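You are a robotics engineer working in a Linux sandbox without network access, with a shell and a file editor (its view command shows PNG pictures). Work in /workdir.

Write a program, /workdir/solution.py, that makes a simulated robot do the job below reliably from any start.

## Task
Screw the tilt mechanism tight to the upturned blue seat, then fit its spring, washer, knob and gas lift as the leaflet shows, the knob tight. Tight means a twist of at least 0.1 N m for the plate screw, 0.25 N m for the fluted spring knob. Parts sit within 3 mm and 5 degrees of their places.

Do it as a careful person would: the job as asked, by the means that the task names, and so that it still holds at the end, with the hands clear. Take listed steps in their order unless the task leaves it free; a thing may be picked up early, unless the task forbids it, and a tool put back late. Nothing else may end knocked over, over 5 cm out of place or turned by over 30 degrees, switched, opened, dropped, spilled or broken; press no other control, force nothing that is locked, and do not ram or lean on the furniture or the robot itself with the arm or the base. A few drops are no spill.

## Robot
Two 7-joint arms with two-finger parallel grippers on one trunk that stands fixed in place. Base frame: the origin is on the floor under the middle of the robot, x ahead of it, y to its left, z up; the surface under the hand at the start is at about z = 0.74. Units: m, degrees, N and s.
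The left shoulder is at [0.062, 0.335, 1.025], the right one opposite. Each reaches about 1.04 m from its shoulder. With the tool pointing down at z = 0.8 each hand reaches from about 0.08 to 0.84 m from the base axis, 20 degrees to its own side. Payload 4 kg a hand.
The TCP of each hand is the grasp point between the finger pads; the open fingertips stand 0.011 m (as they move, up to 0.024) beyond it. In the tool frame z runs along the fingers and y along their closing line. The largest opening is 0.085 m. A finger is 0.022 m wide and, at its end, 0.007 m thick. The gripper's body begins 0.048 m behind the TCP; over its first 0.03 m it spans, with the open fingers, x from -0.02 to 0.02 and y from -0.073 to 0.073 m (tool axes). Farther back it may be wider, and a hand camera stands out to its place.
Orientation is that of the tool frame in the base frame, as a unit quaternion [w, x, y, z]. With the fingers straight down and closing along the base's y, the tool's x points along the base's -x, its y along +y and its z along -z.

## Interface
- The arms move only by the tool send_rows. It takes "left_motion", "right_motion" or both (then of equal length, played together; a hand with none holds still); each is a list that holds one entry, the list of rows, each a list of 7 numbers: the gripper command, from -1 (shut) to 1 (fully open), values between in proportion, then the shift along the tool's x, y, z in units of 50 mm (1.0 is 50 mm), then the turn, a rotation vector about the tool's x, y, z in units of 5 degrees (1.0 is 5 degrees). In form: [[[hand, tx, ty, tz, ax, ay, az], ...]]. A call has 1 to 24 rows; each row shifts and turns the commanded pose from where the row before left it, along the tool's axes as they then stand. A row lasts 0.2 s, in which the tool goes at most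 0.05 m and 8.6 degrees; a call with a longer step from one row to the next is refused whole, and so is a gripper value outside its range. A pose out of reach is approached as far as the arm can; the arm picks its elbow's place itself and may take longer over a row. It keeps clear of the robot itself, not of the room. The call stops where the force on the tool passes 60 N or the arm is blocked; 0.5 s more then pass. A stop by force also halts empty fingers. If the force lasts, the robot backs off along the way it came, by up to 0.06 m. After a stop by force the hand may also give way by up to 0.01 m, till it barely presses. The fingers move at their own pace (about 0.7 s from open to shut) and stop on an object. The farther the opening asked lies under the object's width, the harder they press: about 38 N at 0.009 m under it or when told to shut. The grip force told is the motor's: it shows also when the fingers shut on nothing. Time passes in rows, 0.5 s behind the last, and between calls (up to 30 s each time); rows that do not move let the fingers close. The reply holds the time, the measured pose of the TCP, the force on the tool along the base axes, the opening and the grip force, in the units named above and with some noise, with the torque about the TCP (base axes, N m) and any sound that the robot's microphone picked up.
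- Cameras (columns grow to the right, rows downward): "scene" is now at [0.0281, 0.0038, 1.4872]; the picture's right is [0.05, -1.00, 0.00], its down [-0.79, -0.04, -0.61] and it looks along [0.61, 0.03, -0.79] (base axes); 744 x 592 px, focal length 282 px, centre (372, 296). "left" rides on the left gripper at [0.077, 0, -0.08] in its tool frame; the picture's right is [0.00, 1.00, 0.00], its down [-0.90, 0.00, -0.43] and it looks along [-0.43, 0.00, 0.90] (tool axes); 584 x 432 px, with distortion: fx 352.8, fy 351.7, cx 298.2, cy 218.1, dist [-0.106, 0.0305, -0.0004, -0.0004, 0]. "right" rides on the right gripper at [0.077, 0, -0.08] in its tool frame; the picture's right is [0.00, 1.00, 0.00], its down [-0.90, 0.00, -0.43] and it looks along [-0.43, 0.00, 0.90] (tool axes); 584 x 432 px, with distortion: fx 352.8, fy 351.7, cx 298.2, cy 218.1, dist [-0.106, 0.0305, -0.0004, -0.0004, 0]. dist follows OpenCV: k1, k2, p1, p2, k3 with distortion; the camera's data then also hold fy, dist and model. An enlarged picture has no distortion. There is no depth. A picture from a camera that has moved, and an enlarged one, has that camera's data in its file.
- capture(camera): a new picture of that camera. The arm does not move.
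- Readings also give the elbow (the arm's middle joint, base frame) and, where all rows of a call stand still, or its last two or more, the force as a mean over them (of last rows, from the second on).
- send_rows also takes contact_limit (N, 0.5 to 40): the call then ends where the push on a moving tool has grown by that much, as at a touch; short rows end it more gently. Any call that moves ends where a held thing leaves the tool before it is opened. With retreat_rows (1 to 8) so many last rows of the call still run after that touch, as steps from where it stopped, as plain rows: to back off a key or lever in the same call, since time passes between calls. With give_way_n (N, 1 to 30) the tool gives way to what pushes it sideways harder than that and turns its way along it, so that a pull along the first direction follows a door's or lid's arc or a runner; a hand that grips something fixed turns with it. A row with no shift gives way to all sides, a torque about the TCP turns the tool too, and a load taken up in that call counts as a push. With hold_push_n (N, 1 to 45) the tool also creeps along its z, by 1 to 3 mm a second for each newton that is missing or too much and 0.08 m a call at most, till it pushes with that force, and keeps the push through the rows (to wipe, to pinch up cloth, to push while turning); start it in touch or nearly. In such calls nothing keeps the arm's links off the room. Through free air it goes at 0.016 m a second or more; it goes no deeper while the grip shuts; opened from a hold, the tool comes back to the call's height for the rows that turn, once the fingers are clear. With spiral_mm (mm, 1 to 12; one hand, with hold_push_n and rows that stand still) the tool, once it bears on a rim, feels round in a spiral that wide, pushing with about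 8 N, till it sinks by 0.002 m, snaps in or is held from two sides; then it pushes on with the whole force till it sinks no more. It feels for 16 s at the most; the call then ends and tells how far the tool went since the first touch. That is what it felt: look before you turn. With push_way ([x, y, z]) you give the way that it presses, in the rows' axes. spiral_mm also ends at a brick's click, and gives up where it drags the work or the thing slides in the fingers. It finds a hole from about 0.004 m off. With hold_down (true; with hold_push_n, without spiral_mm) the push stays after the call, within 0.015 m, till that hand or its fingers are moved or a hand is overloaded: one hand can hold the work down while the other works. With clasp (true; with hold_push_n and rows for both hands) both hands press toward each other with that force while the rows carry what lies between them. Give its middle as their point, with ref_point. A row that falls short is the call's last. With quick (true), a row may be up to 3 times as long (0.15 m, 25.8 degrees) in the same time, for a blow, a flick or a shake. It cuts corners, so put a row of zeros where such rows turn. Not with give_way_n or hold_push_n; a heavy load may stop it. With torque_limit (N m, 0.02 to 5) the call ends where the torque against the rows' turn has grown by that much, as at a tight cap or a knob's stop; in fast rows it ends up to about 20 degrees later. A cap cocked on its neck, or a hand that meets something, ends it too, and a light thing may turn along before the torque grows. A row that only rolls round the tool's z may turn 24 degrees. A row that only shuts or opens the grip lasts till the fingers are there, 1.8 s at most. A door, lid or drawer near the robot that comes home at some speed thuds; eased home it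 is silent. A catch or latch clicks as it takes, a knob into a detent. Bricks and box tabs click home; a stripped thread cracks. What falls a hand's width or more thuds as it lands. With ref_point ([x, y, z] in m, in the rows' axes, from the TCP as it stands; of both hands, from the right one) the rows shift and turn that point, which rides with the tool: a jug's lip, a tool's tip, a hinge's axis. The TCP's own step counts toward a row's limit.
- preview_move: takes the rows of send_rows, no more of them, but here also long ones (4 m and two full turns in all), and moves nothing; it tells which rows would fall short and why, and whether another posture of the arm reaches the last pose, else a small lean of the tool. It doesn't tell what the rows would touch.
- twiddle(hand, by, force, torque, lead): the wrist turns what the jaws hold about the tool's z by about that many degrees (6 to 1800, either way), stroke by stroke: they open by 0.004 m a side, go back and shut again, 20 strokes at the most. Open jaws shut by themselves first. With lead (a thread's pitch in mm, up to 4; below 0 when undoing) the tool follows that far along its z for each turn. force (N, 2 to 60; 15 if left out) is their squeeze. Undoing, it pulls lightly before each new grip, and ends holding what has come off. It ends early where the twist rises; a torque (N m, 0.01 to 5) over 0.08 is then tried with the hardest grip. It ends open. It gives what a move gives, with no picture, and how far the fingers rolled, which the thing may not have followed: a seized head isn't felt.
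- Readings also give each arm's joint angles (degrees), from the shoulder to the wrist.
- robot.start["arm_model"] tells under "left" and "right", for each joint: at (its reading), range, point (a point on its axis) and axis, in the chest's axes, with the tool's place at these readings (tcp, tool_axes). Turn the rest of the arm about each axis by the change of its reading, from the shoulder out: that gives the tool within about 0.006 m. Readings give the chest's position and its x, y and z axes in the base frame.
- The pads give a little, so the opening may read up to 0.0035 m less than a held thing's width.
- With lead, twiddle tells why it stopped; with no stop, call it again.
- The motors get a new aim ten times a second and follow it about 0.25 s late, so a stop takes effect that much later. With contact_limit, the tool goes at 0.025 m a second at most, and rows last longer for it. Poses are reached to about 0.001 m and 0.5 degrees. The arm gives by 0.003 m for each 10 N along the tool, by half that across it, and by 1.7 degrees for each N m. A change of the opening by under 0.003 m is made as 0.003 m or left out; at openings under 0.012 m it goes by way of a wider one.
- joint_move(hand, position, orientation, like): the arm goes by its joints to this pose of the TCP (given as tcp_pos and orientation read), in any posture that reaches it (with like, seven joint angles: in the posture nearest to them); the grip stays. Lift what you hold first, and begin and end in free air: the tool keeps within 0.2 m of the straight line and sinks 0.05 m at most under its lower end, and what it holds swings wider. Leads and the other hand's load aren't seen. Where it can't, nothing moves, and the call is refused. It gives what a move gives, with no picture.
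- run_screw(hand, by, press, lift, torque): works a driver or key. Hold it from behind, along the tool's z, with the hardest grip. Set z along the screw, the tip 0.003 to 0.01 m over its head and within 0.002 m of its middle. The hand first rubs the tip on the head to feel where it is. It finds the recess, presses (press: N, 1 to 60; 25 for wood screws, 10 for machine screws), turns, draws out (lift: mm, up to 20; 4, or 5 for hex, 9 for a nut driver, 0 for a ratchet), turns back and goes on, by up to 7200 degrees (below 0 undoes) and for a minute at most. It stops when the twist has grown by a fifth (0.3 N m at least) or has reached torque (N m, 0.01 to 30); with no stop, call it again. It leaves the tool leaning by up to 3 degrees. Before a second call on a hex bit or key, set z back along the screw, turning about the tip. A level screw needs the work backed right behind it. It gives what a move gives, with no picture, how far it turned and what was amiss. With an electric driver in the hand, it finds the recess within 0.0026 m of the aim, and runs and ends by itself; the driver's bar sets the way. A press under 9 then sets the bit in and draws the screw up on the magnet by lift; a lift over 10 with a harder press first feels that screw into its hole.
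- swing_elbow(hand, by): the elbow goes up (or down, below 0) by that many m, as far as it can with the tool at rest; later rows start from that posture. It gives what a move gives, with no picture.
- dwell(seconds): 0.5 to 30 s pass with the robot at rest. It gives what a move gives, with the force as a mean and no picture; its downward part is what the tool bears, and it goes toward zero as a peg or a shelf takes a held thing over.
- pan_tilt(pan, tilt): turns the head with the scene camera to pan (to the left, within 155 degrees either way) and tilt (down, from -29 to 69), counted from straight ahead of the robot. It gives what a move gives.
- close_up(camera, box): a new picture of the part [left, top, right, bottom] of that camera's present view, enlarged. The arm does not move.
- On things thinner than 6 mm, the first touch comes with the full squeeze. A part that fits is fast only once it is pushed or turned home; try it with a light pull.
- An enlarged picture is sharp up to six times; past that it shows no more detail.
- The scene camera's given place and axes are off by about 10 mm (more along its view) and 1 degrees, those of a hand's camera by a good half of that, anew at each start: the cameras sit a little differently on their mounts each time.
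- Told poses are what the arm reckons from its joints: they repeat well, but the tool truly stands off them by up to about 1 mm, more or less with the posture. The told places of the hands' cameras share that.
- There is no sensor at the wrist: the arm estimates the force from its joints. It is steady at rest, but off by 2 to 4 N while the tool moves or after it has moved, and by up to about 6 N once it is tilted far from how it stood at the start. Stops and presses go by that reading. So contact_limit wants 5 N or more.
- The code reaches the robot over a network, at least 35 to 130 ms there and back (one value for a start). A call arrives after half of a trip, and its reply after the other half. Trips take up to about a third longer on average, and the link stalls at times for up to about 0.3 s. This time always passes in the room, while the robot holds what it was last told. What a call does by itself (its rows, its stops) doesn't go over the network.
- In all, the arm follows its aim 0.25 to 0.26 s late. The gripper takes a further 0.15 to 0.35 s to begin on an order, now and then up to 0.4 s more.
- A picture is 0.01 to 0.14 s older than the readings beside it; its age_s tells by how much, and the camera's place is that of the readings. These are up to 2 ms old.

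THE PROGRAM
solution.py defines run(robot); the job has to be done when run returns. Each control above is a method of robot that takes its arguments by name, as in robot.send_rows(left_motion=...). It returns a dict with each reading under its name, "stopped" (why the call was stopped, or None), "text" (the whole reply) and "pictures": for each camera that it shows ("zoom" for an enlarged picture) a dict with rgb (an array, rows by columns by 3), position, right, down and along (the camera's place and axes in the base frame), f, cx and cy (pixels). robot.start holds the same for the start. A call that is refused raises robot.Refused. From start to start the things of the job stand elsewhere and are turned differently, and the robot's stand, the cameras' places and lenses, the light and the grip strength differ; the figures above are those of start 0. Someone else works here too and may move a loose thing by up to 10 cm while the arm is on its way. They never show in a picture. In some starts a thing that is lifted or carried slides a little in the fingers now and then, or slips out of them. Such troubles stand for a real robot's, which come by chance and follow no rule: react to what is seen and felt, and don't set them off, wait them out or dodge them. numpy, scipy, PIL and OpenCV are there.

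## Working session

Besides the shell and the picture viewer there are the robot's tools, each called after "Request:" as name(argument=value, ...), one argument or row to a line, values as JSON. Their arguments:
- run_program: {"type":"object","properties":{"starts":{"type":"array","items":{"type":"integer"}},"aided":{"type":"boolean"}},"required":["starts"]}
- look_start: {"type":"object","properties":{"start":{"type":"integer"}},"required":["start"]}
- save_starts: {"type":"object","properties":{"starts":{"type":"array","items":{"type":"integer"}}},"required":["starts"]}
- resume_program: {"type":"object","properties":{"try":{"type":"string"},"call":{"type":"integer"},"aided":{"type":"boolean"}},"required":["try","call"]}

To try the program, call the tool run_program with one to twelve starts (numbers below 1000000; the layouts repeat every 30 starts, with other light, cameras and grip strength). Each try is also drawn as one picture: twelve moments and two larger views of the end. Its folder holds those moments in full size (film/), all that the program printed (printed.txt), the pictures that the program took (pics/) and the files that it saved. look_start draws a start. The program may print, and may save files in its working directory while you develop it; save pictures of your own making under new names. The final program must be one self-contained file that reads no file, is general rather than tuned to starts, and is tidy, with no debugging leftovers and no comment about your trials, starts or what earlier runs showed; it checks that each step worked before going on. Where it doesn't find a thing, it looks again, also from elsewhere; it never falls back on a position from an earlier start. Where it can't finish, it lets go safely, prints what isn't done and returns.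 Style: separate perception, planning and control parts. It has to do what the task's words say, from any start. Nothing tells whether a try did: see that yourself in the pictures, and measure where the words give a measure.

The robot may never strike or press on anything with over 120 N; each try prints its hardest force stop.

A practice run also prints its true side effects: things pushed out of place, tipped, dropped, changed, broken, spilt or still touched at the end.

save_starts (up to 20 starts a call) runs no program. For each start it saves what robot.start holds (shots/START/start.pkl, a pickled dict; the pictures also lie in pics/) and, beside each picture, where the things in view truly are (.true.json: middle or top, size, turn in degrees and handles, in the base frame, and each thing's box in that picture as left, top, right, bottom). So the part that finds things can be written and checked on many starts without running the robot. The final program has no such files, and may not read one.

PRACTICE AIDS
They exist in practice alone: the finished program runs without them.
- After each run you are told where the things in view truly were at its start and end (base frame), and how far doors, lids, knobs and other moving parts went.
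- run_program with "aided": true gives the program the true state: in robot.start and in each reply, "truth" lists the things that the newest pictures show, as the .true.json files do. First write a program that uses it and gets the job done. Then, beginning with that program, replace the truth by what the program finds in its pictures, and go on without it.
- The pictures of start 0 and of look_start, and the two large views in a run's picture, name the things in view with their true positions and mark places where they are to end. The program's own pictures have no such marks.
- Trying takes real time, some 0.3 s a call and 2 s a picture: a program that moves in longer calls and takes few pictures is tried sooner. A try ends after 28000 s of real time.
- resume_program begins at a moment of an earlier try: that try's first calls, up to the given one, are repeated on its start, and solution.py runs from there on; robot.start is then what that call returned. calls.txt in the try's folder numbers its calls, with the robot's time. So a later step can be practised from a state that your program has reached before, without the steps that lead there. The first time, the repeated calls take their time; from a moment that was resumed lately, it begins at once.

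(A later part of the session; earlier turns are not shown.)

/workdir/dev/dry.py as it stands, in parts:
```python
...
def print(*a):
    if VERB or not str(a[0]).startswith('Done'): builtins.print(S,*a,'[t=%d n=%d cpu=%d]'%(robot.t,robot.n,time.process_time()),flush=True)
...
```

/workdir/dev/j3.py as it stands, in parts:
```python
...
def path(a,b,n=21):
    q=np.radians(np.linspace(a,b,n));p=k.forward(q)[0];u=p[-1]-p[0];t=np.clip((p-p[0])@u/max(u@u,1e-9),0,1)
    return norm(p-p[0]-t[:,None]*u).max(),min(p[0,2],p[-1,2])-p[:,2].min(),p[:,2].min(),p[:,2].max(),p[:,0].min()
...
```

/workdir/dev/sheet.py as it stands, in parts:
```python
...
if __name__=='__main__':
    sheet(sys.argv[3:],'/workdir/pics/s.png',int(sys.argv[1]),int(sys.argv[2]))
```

```bash
cd /workdir && cat > dev/pics.py <<'E'
# usage: pics.py RUN first last [cols] [w]: the program's own pictures of a clean run
import sys,glob,os,cv2,numpy as np,re
run,a,b=sys.argv[1],int(sys.argv[2]),int(sys.argv[3]);cols=int(sys.argv[4]) if len(sys.argv)>4 else 6;w=int(sys.argv[5]) if len(sys.argv)>5 else 320
fs=sorted((int(os.path.basename(f).split('_')[0]),f) for f in glob.glob(f'/workdir/runs/{run}/pics/*.png'))
fs=[(n,f) for n,f in fs if a<=n<=b];h=w*432//584
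W=np.zeros((h*((len(fs)+cols-1)//cols),w*cols,3),np.uint8)
for k,(n,f) in enumerate(fs):
    im=cv2.resize(cv2.imread(f),(w,h),interpolation=cv2.INTER_AREA);im=(255*(im/255.)**0.75).astype(np.uint8);cv2.putText(im,str(n),(4,16),0,0.55,(0,255,255),2)
    W[k//cols*h:k//cols*h+h,k%cols*w:k%cols*w+w]=im
cv2.imwrite('/workdir/pics/s.png',W);print(len(fs))
E
python3 dev/pics.py 049_start64 1090 1290; grep -v "send_rows\|preview" runs/049_start64/calls.txt | awk '$1>1080' | awk '{printf "%s:%s:%s ",$1,int($2),substr($4,1,1)}'
```

```text
31
1084:1463:c 1088:1473:j 1089:1475:j 1090:1479:j 1091:1482:j 1092:1485:j 1093:1487:j 1097:1491:c 1099:1493:c 1100:1493:c 1119:1528:j 1122:1529:c 1124:1531:c 1128:1533:c 1130:1535:c 1135:1538:c 1137:1539:c 1141:1541:c 1143:1543:c 1147:1545:c 1149:1546:c 1150:1554:j 1154:1556:c 1156:1558:c 1161:1561:c 1163:1563:c 1165:1565:c 1172:1575:c 1184:1593:j 1200:1615:c 1202:1617:c 1206:1619:c 1208:1621:c 1210:1623:c 1216:1630:c 1240:1653:c 1242:1655:c 1247:1658:c 1249:1660:c 1251:1662:c 1257:1671:c 1287:1707:c 1289:1709:c 1292:1713:j 1295:1715:c 1297:1717:c 1299:1719:c 1304:1723:c 1306:1725:c 1308:1727:c 1313:1733:c 1326:1750:c 1431:1894:c 1472:1965:c 1475:1967:c 1479:1969:c 1481:1971:c 1484:1981:j 1488:1984:c 1490:1985:c 1494:1987:c 1496:1989:c 1500:1991:c 1502:1993:c 1505:1997:j 1508:1999:c 1510:2001:c 1514:2008:c 1517:2010:c 1522:2013:c 1524:2015:c 1530:2023:c 1532:2025:c 1536:2027:c 1538:2028:c 1542:2030:c 1544:2032:c 1548:2034:c 1550:2035:c 
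```

View /workdir/pics/s.png

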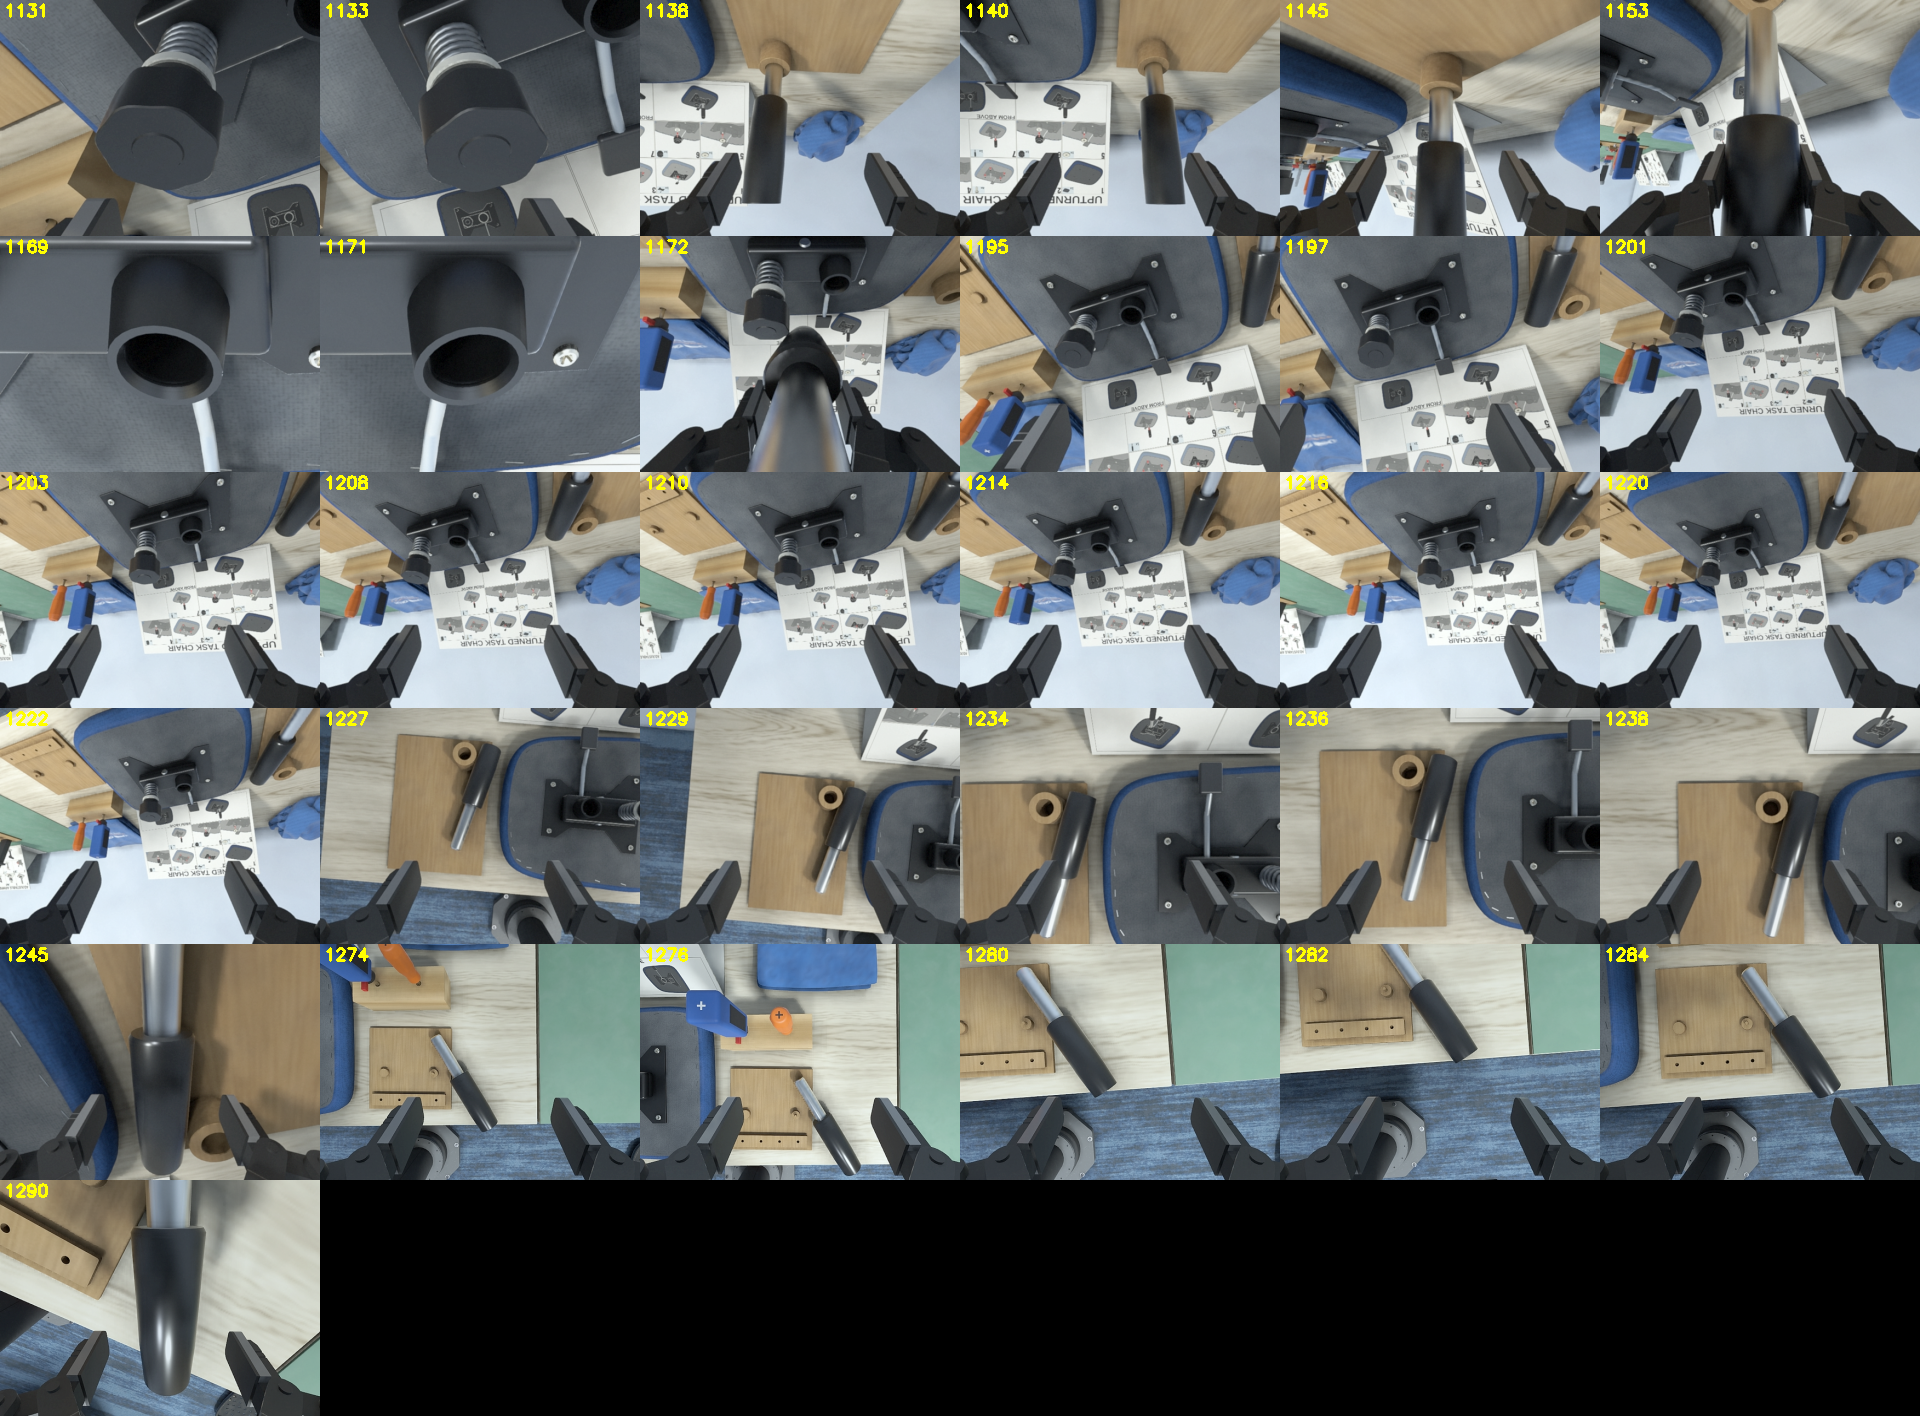

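```bash
cd /workdir && python3 dev/pics.py 049_start64 1290 1640
```

```text
42
```

View /workdir/pics/s.png

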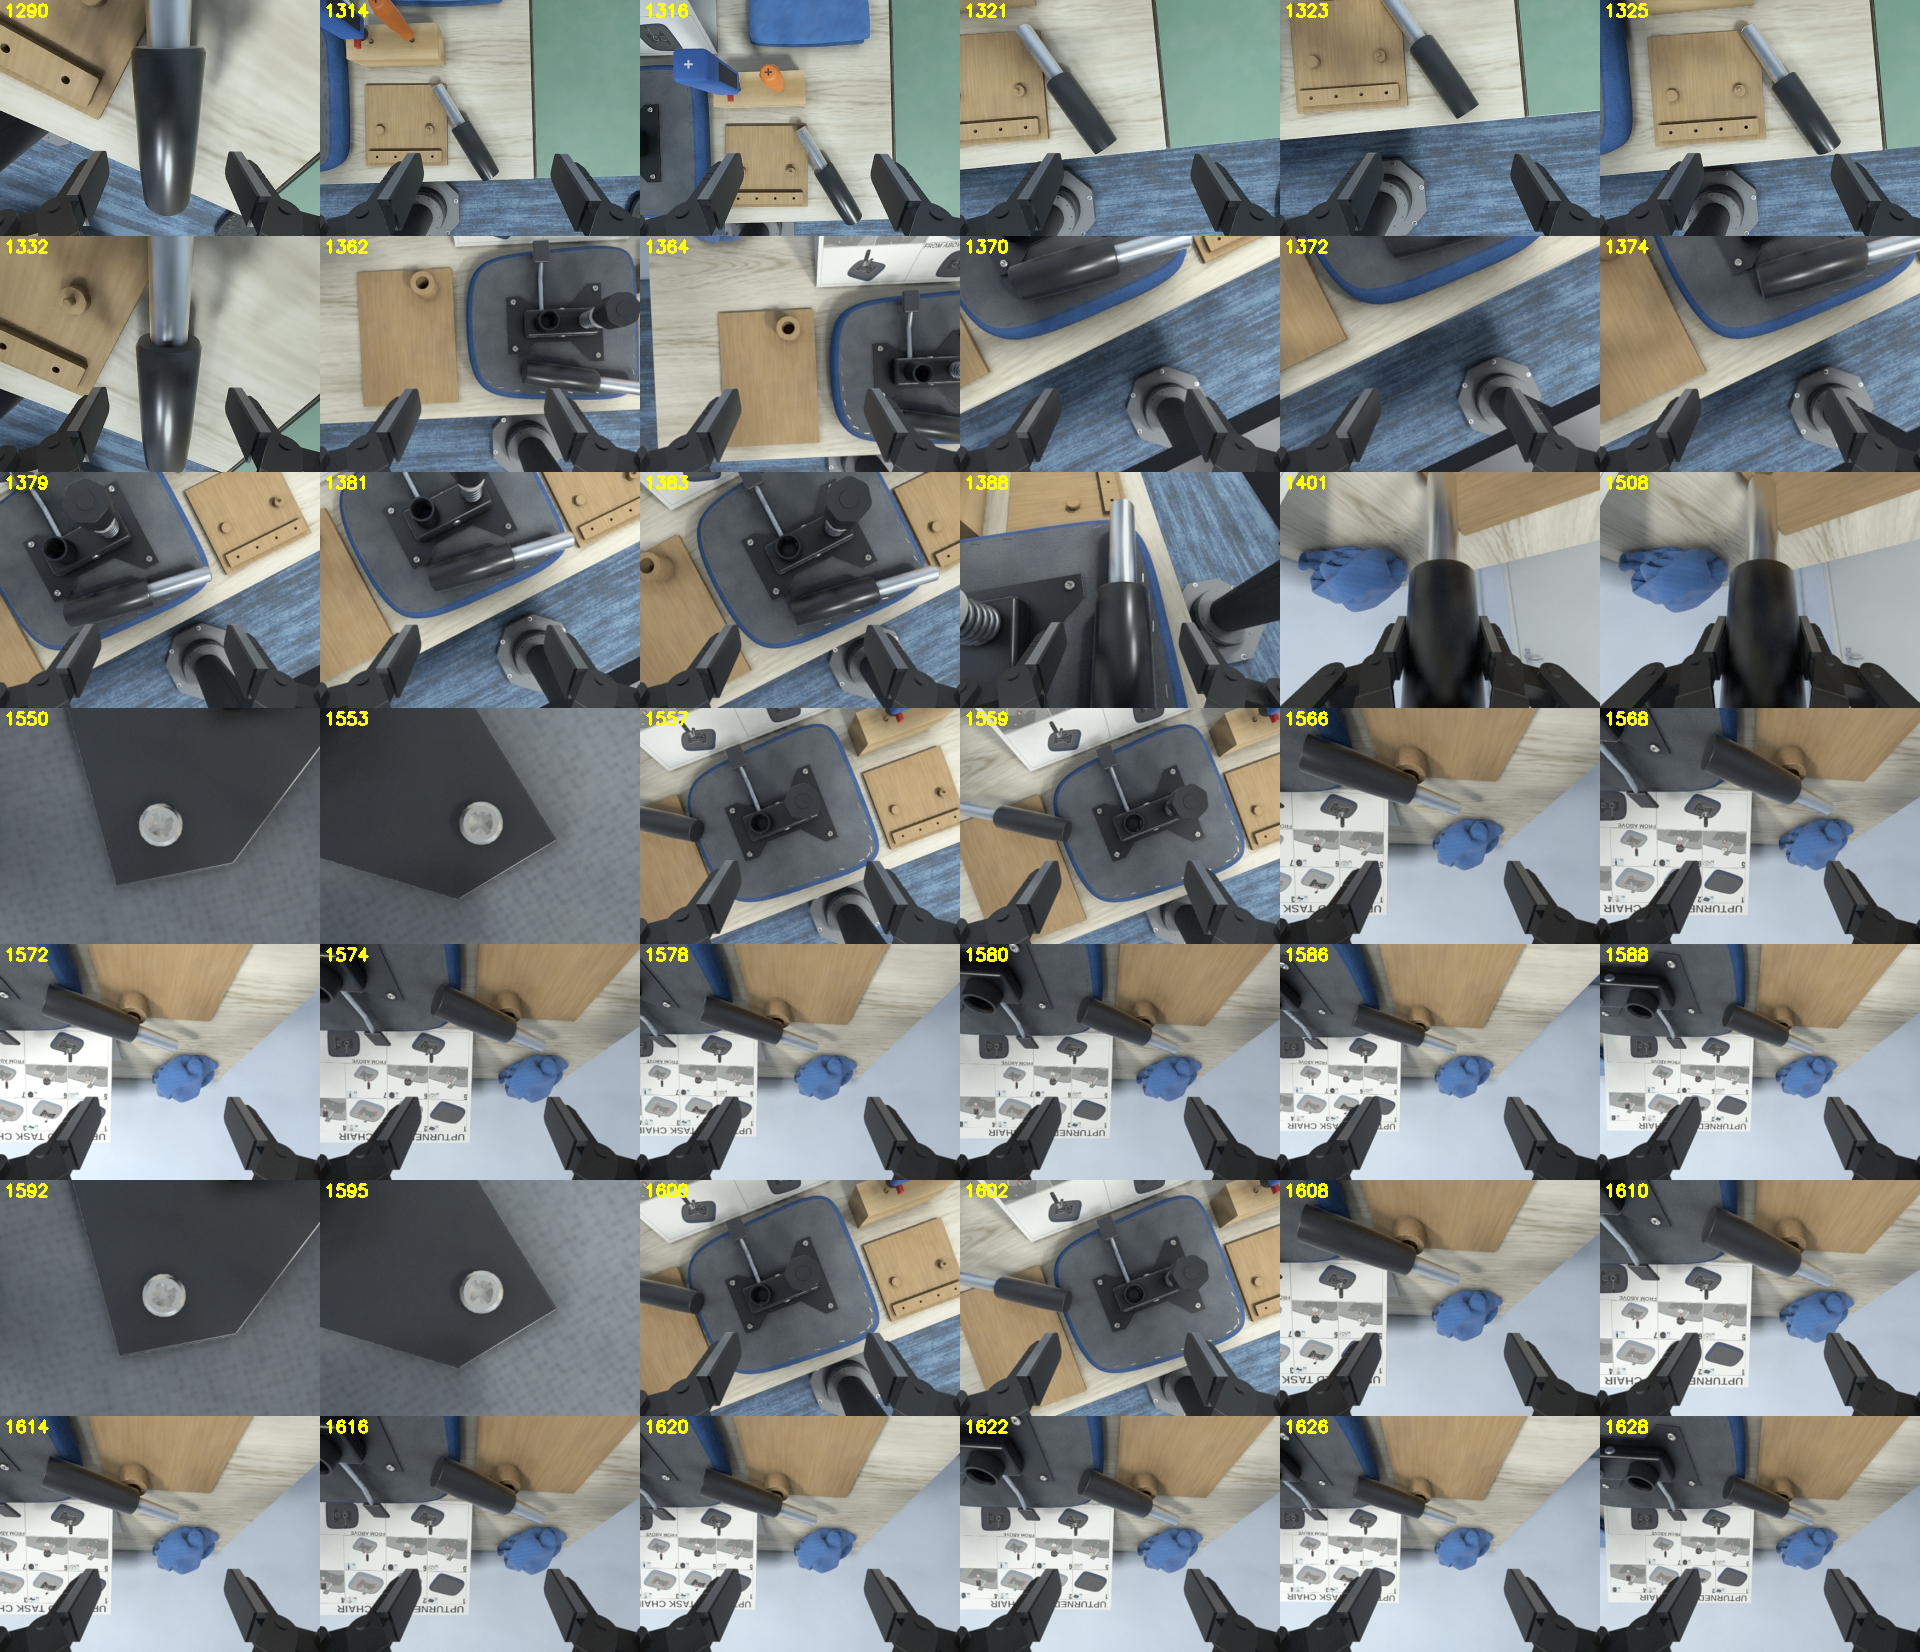

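```bash
cd /workdir && for s in 63 69; do ls runs/049_start$s/pics/*.png | sed 's/.*\///; s/_.*//' | sort -n | awk 'NR>1 && $1-p>45 {print p, $1} {p=$1}' | tr '\n' ';'; echo; done; grep -h "gas lift" runs/04[478]_start*/out.txt | grep "sunk\|slid\|held" | awk '{$1="";print}' | cut -c1-110 | awk '{split($0,a,"\\["); split(a[2],b,"\\]"); split(b[1],e," "); if (e[1]^2+e[2]^2+e[3]^2>16) print}' | head -50
```

```text
100 171;181 244;826 942;942 1074;1388 1504;
102 153;865 1016;1017 1158;1158 1255;1410 1526;
 held gas lift v169-169 foot [3.0 -5.0 -2.7] turn 2.5 q 0.66 err [0.7 -0.3 -1.4] tilt 2/0
 slid gas lift v169-169 foot [2.4 -3.9 -4.3] turn 0.4 q 0.66
 held gas lift v148-148 foot [-4.9 5.2 -2.4] turn 3.0 q 0.64 err [-0.6 -0.8 -2.9] tilt 3/1
 slid gas lift v148-148 foot [-5.1 5.4 -3.9] turn 4.8 q 0.69
 held gas lift v151-151 foot [2.7 -8.1 0.9] turn 3.7 q 0.67 err [0.3 -0.6 -1.6] tilt 1/0
 slid gas lift v151-151 foot [1.2 -4.3 -0.2] turn 0.2 q 0.64
 slid gas lift v161-161 foot [8.9 -7.1 -1.4] turn 3.2 q 0.72
 held gas lift v164-164 foot [4.7 -0.0 0.2] turn 2.1 q 0.73 err [0.4 -0.9 -0.9] tilt 1/0
 slid gas lift v164-164 foot [5.5 -0.0 1.6] turn 3.4 q 0.80
 slid gas lift v175-175 foot [-5.2 4.6 -4.1] turn 4.5 q 0.73
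 held gas lift v181-181 foot [4.2 -0.1 0.4] turn 1.8 q 0.73 err [0.7 0.3 -2.1] tilt 1/1
 slid gas lift v159-159 foot [-6.3 5.3 -3.5] turn 5.1 q 0.66
 slid gas lift v187-187 foot [-5.7 5.4 -9.6] turn 4.8 q 0.66
 held gas lift v190-190 foot [1.2 -5.7 -6.0] turn 2.6 q 0.57 err [-0.3 -0.5 0.1] tilt 1/1
 slid gas lift v190-190 foot [1.1 -5.6 -9.1] turn 0.8 q 0.58
 slid gas lift v283-283 foot [25.5 -28.9 -51.8] turn 12.5 q 0.59
 slid gas lift v289-289 foot [2.6 -2.1 -3.4] turn 0.7 q 0.71
 slid gas lift v292-292 foot [0.7 -3.2 -3.5] turn 0.3 q 0.70
 slid gas lift v295-295 foot [1.3 -2.7 -3.5] turn 0.5 q 0.68
 held gas lift v172-172 foot [6.3 -4.3 -0.8] turn 3.2 q 0.64 err [0.6 -0.2 -1.3] tilt 3/0
 slid gas lift v172-172 foot [2.2 -0.7 -3.4] turn 1.0 q 0.68
 slid gas lift v175-175 foot [-0.2 5.2 -2.5] turn 4.0 q 0.64
 slid gas lift v188-188 foot [0.2 3.8 -2.2] turn 3.4 q 0.60
 slid gas lift v193-193 foot [0.2 5.2 -2.4] turn 3.9 q 0.62
 slid gas lift v196-196 foot [-0.3 3.4 -2.3] turn 3.2 q 0.63
 slid gas lift v201-201 foot [1.3 -13.0 0.5] turn 3.9 q 0.53
 slid gas lift v206-206 foot [1.3 -12.5 0.7] turn 3.9 q 0.60
 slid gas lift v211-211 foot [0.8 -12.7 0.7] turn 3.9 q 0.61
 slid gas lift v224-224 foot [-0.3 7.4 -1.6] turn 4.1 q 0.65
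 slid gas lift v237-237 foot [-0.8 7.4 -1.5] turn 4.1 q 0.67
 slid gas lift v242-242 foot [-1.0 7.9 -1.5] turn 4.3 q 0.68
 slid gas lift v247-247 foot [-0.8 7.6 -1.4] turn 4.2 q 0.68
 slid gas lift v250-250 foot [-0.6 7.3 -1.4] turn 4.1 q 0.69
 slid gas lift v260-260 foot [-0.8 8.2 -1.4] turn 4.4 q 0.67
 slid gas lift v261-261 foot [-4.8 4.3 -1.8] turn 4.4 q 0.71
 slid gas lift v140-140 foot [0.5 -16.1 4.3] turn 8.1 q 0.69
 held gas lift v143-143 foot [-1.0 -7.0 1.2] turn 3.0 q 0.64 err [0.4 -0.2 -0.8] tilt 1/1
 slid gas lift v143-143 foot [0.1 -16.4 4.2] turn 8.1 q 0.68
 slid gas lift v282-282 foot [4.1 -3.3 -2.2] turn 0.6 q 0.60
 slid gas lift v285-285 foot [-0.3 5.3 -4.1] turn 3.9 q 0.66
 slid gas lift v157-157 foot [0.2 -11.9 -0.1] turn 3.6 q 0.61
 slid gas lift v151-151 foot [0.6 -12.1 0.0] turn 3.7 q 0.64
 slid gas lift v169-169 foot [3.5 -11.3 -1.5] turn 3.3 q 0.61
 slid gas lift v170-170 foot [2.5 -3.2 -2.1] turn 0.2 q 0.60
 slid gas lift v204-204 foot [15.8 -14.0 -0.2] turn 7.3 q 0.66
```

```bash
cd /workdir && python3 dev/pics.py 049_start63 760 1130 6 320; cp pics/s.png pics/s63.png; python3 dev/pics.py 049_start69 820 1290 6 320; cp pics/s.png pics/s69.png
```

```text
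19
17
```

View /workdir/pics/s63.png

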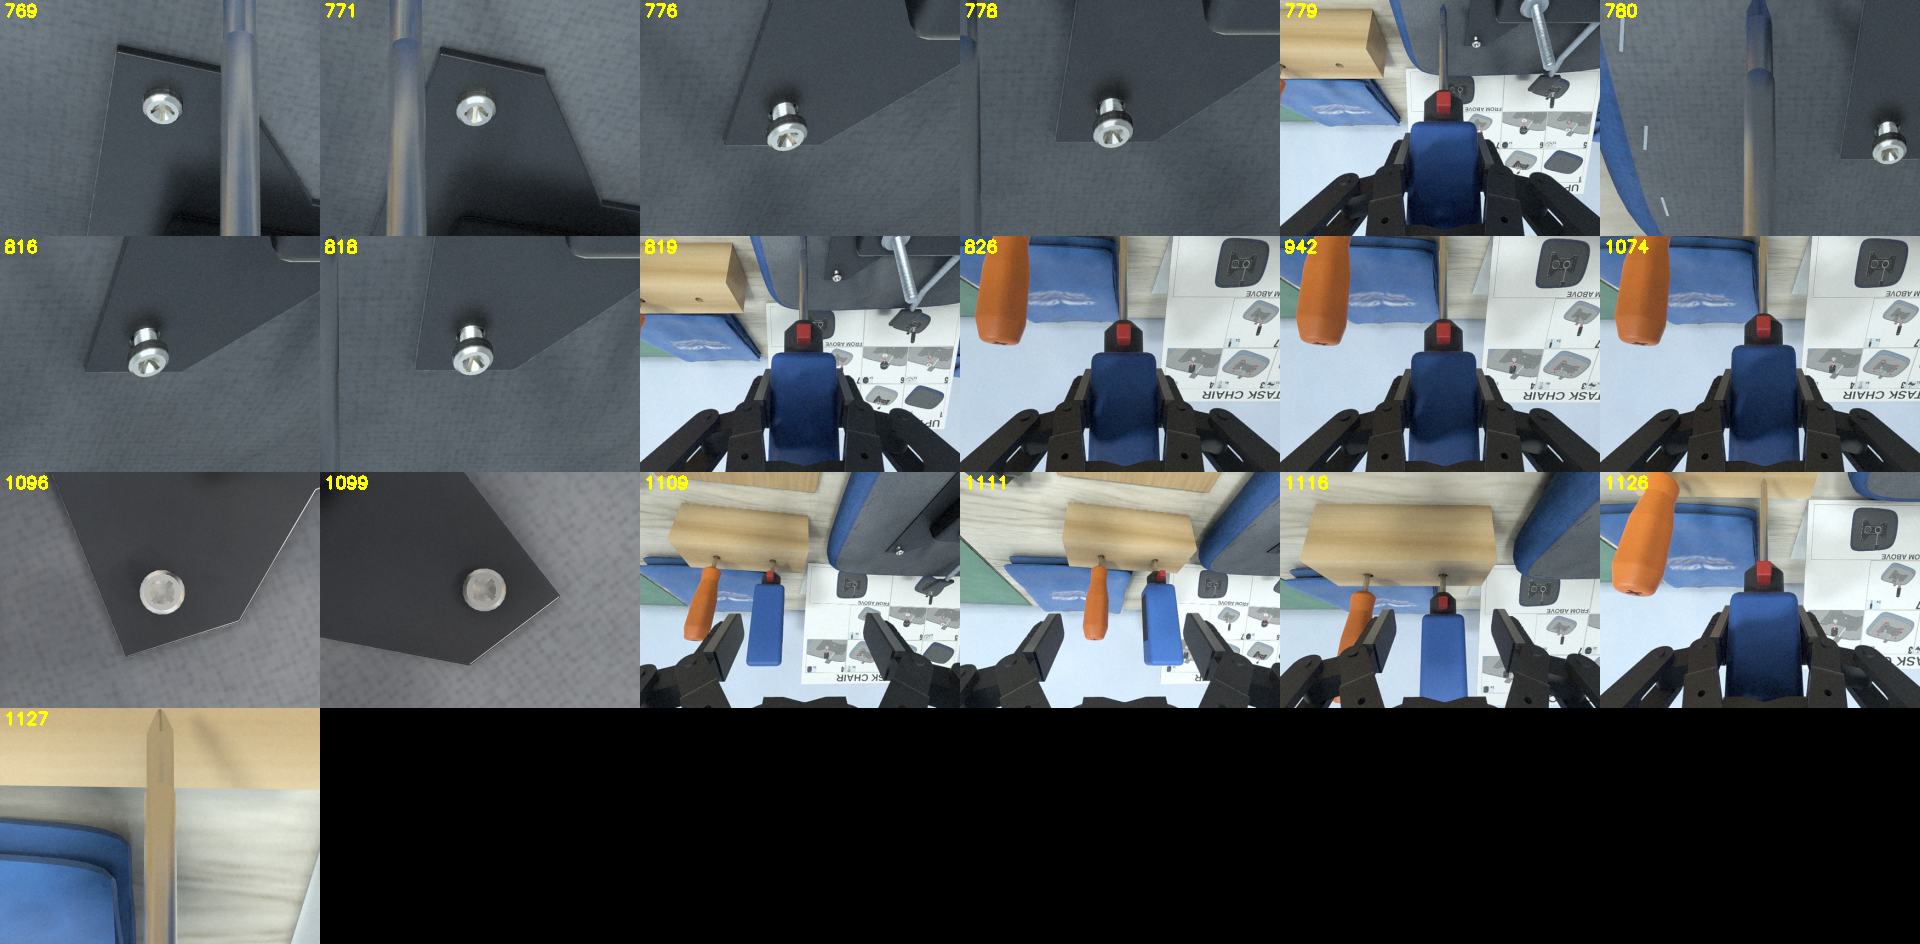

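View /workdir/pics/s69.png

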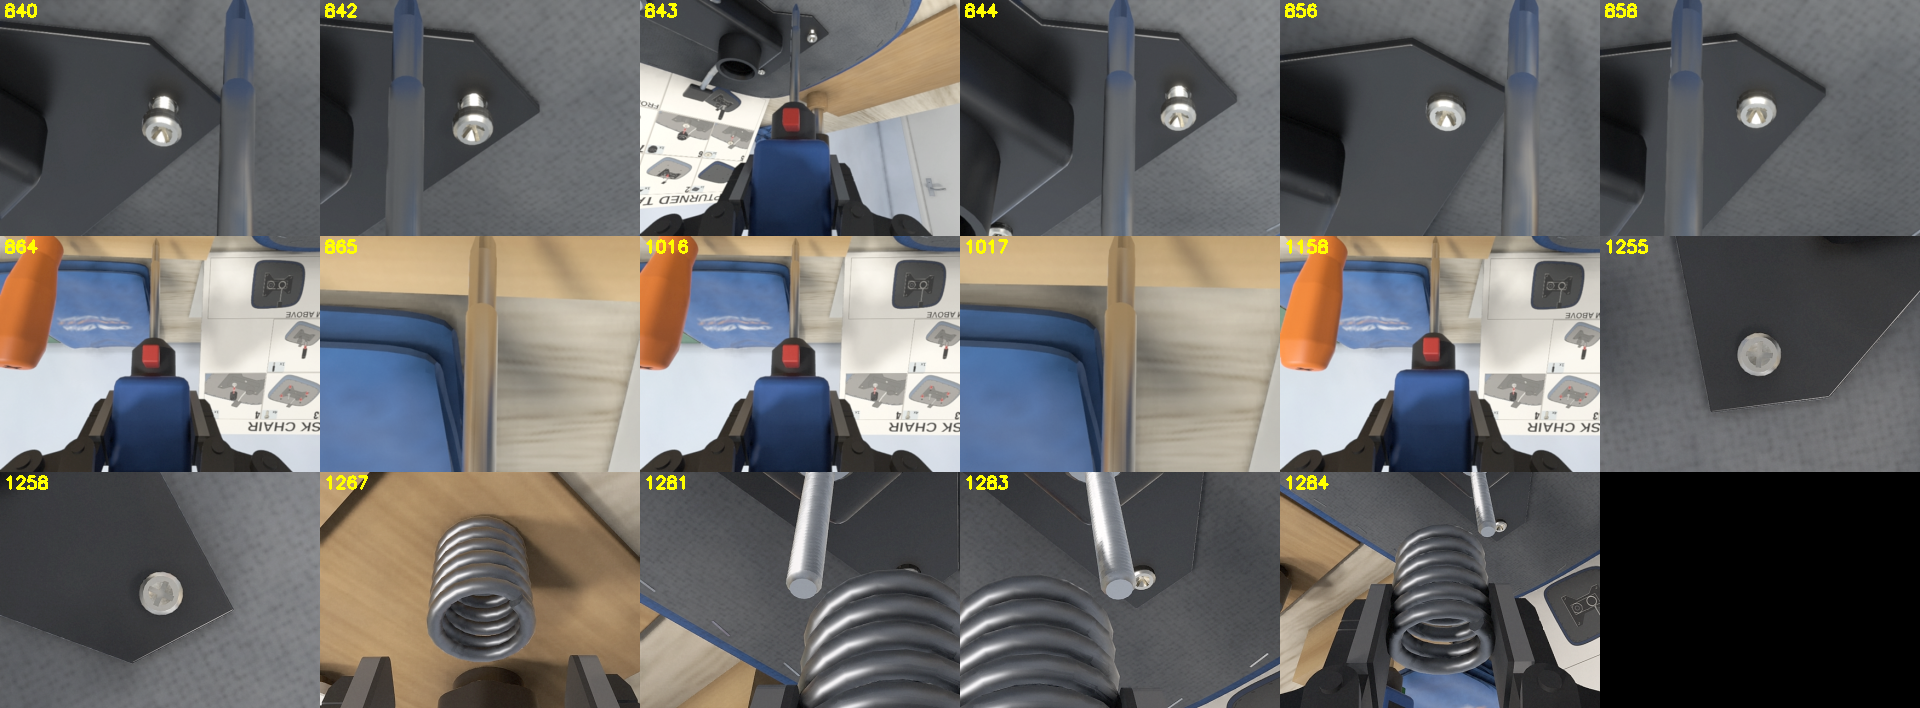

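```bash
cd /workdir && md5sum solution.py old/solution_v049.py && ls && wc -l src/*.py solution.py
```

```text
8ffdff1af0ef26814ce84a9f0e008487  solution.py
8ffdff1af0ef26814ce84a9f0e008487  old/solution_v049.py
__pycache__
build.sh
dev
old
pics
runs
shots
solution.py
src
start0
tab.py
   222 src/a1_geometry.py
    34 src/a2_shapes.py
   247 src/b1_view.py
    44 src/b2_calibrate.py
   215 src/b3_models.py
   365 src/b4_find.py
    93 src/c1_kin.py
   227 src/c2_world.py
   239 src/c3_grips.py
   179 src/d_control.py
   390 src/e_worker.py
   644 src/f_job.py
  2899 solution.py
  5798 total
```

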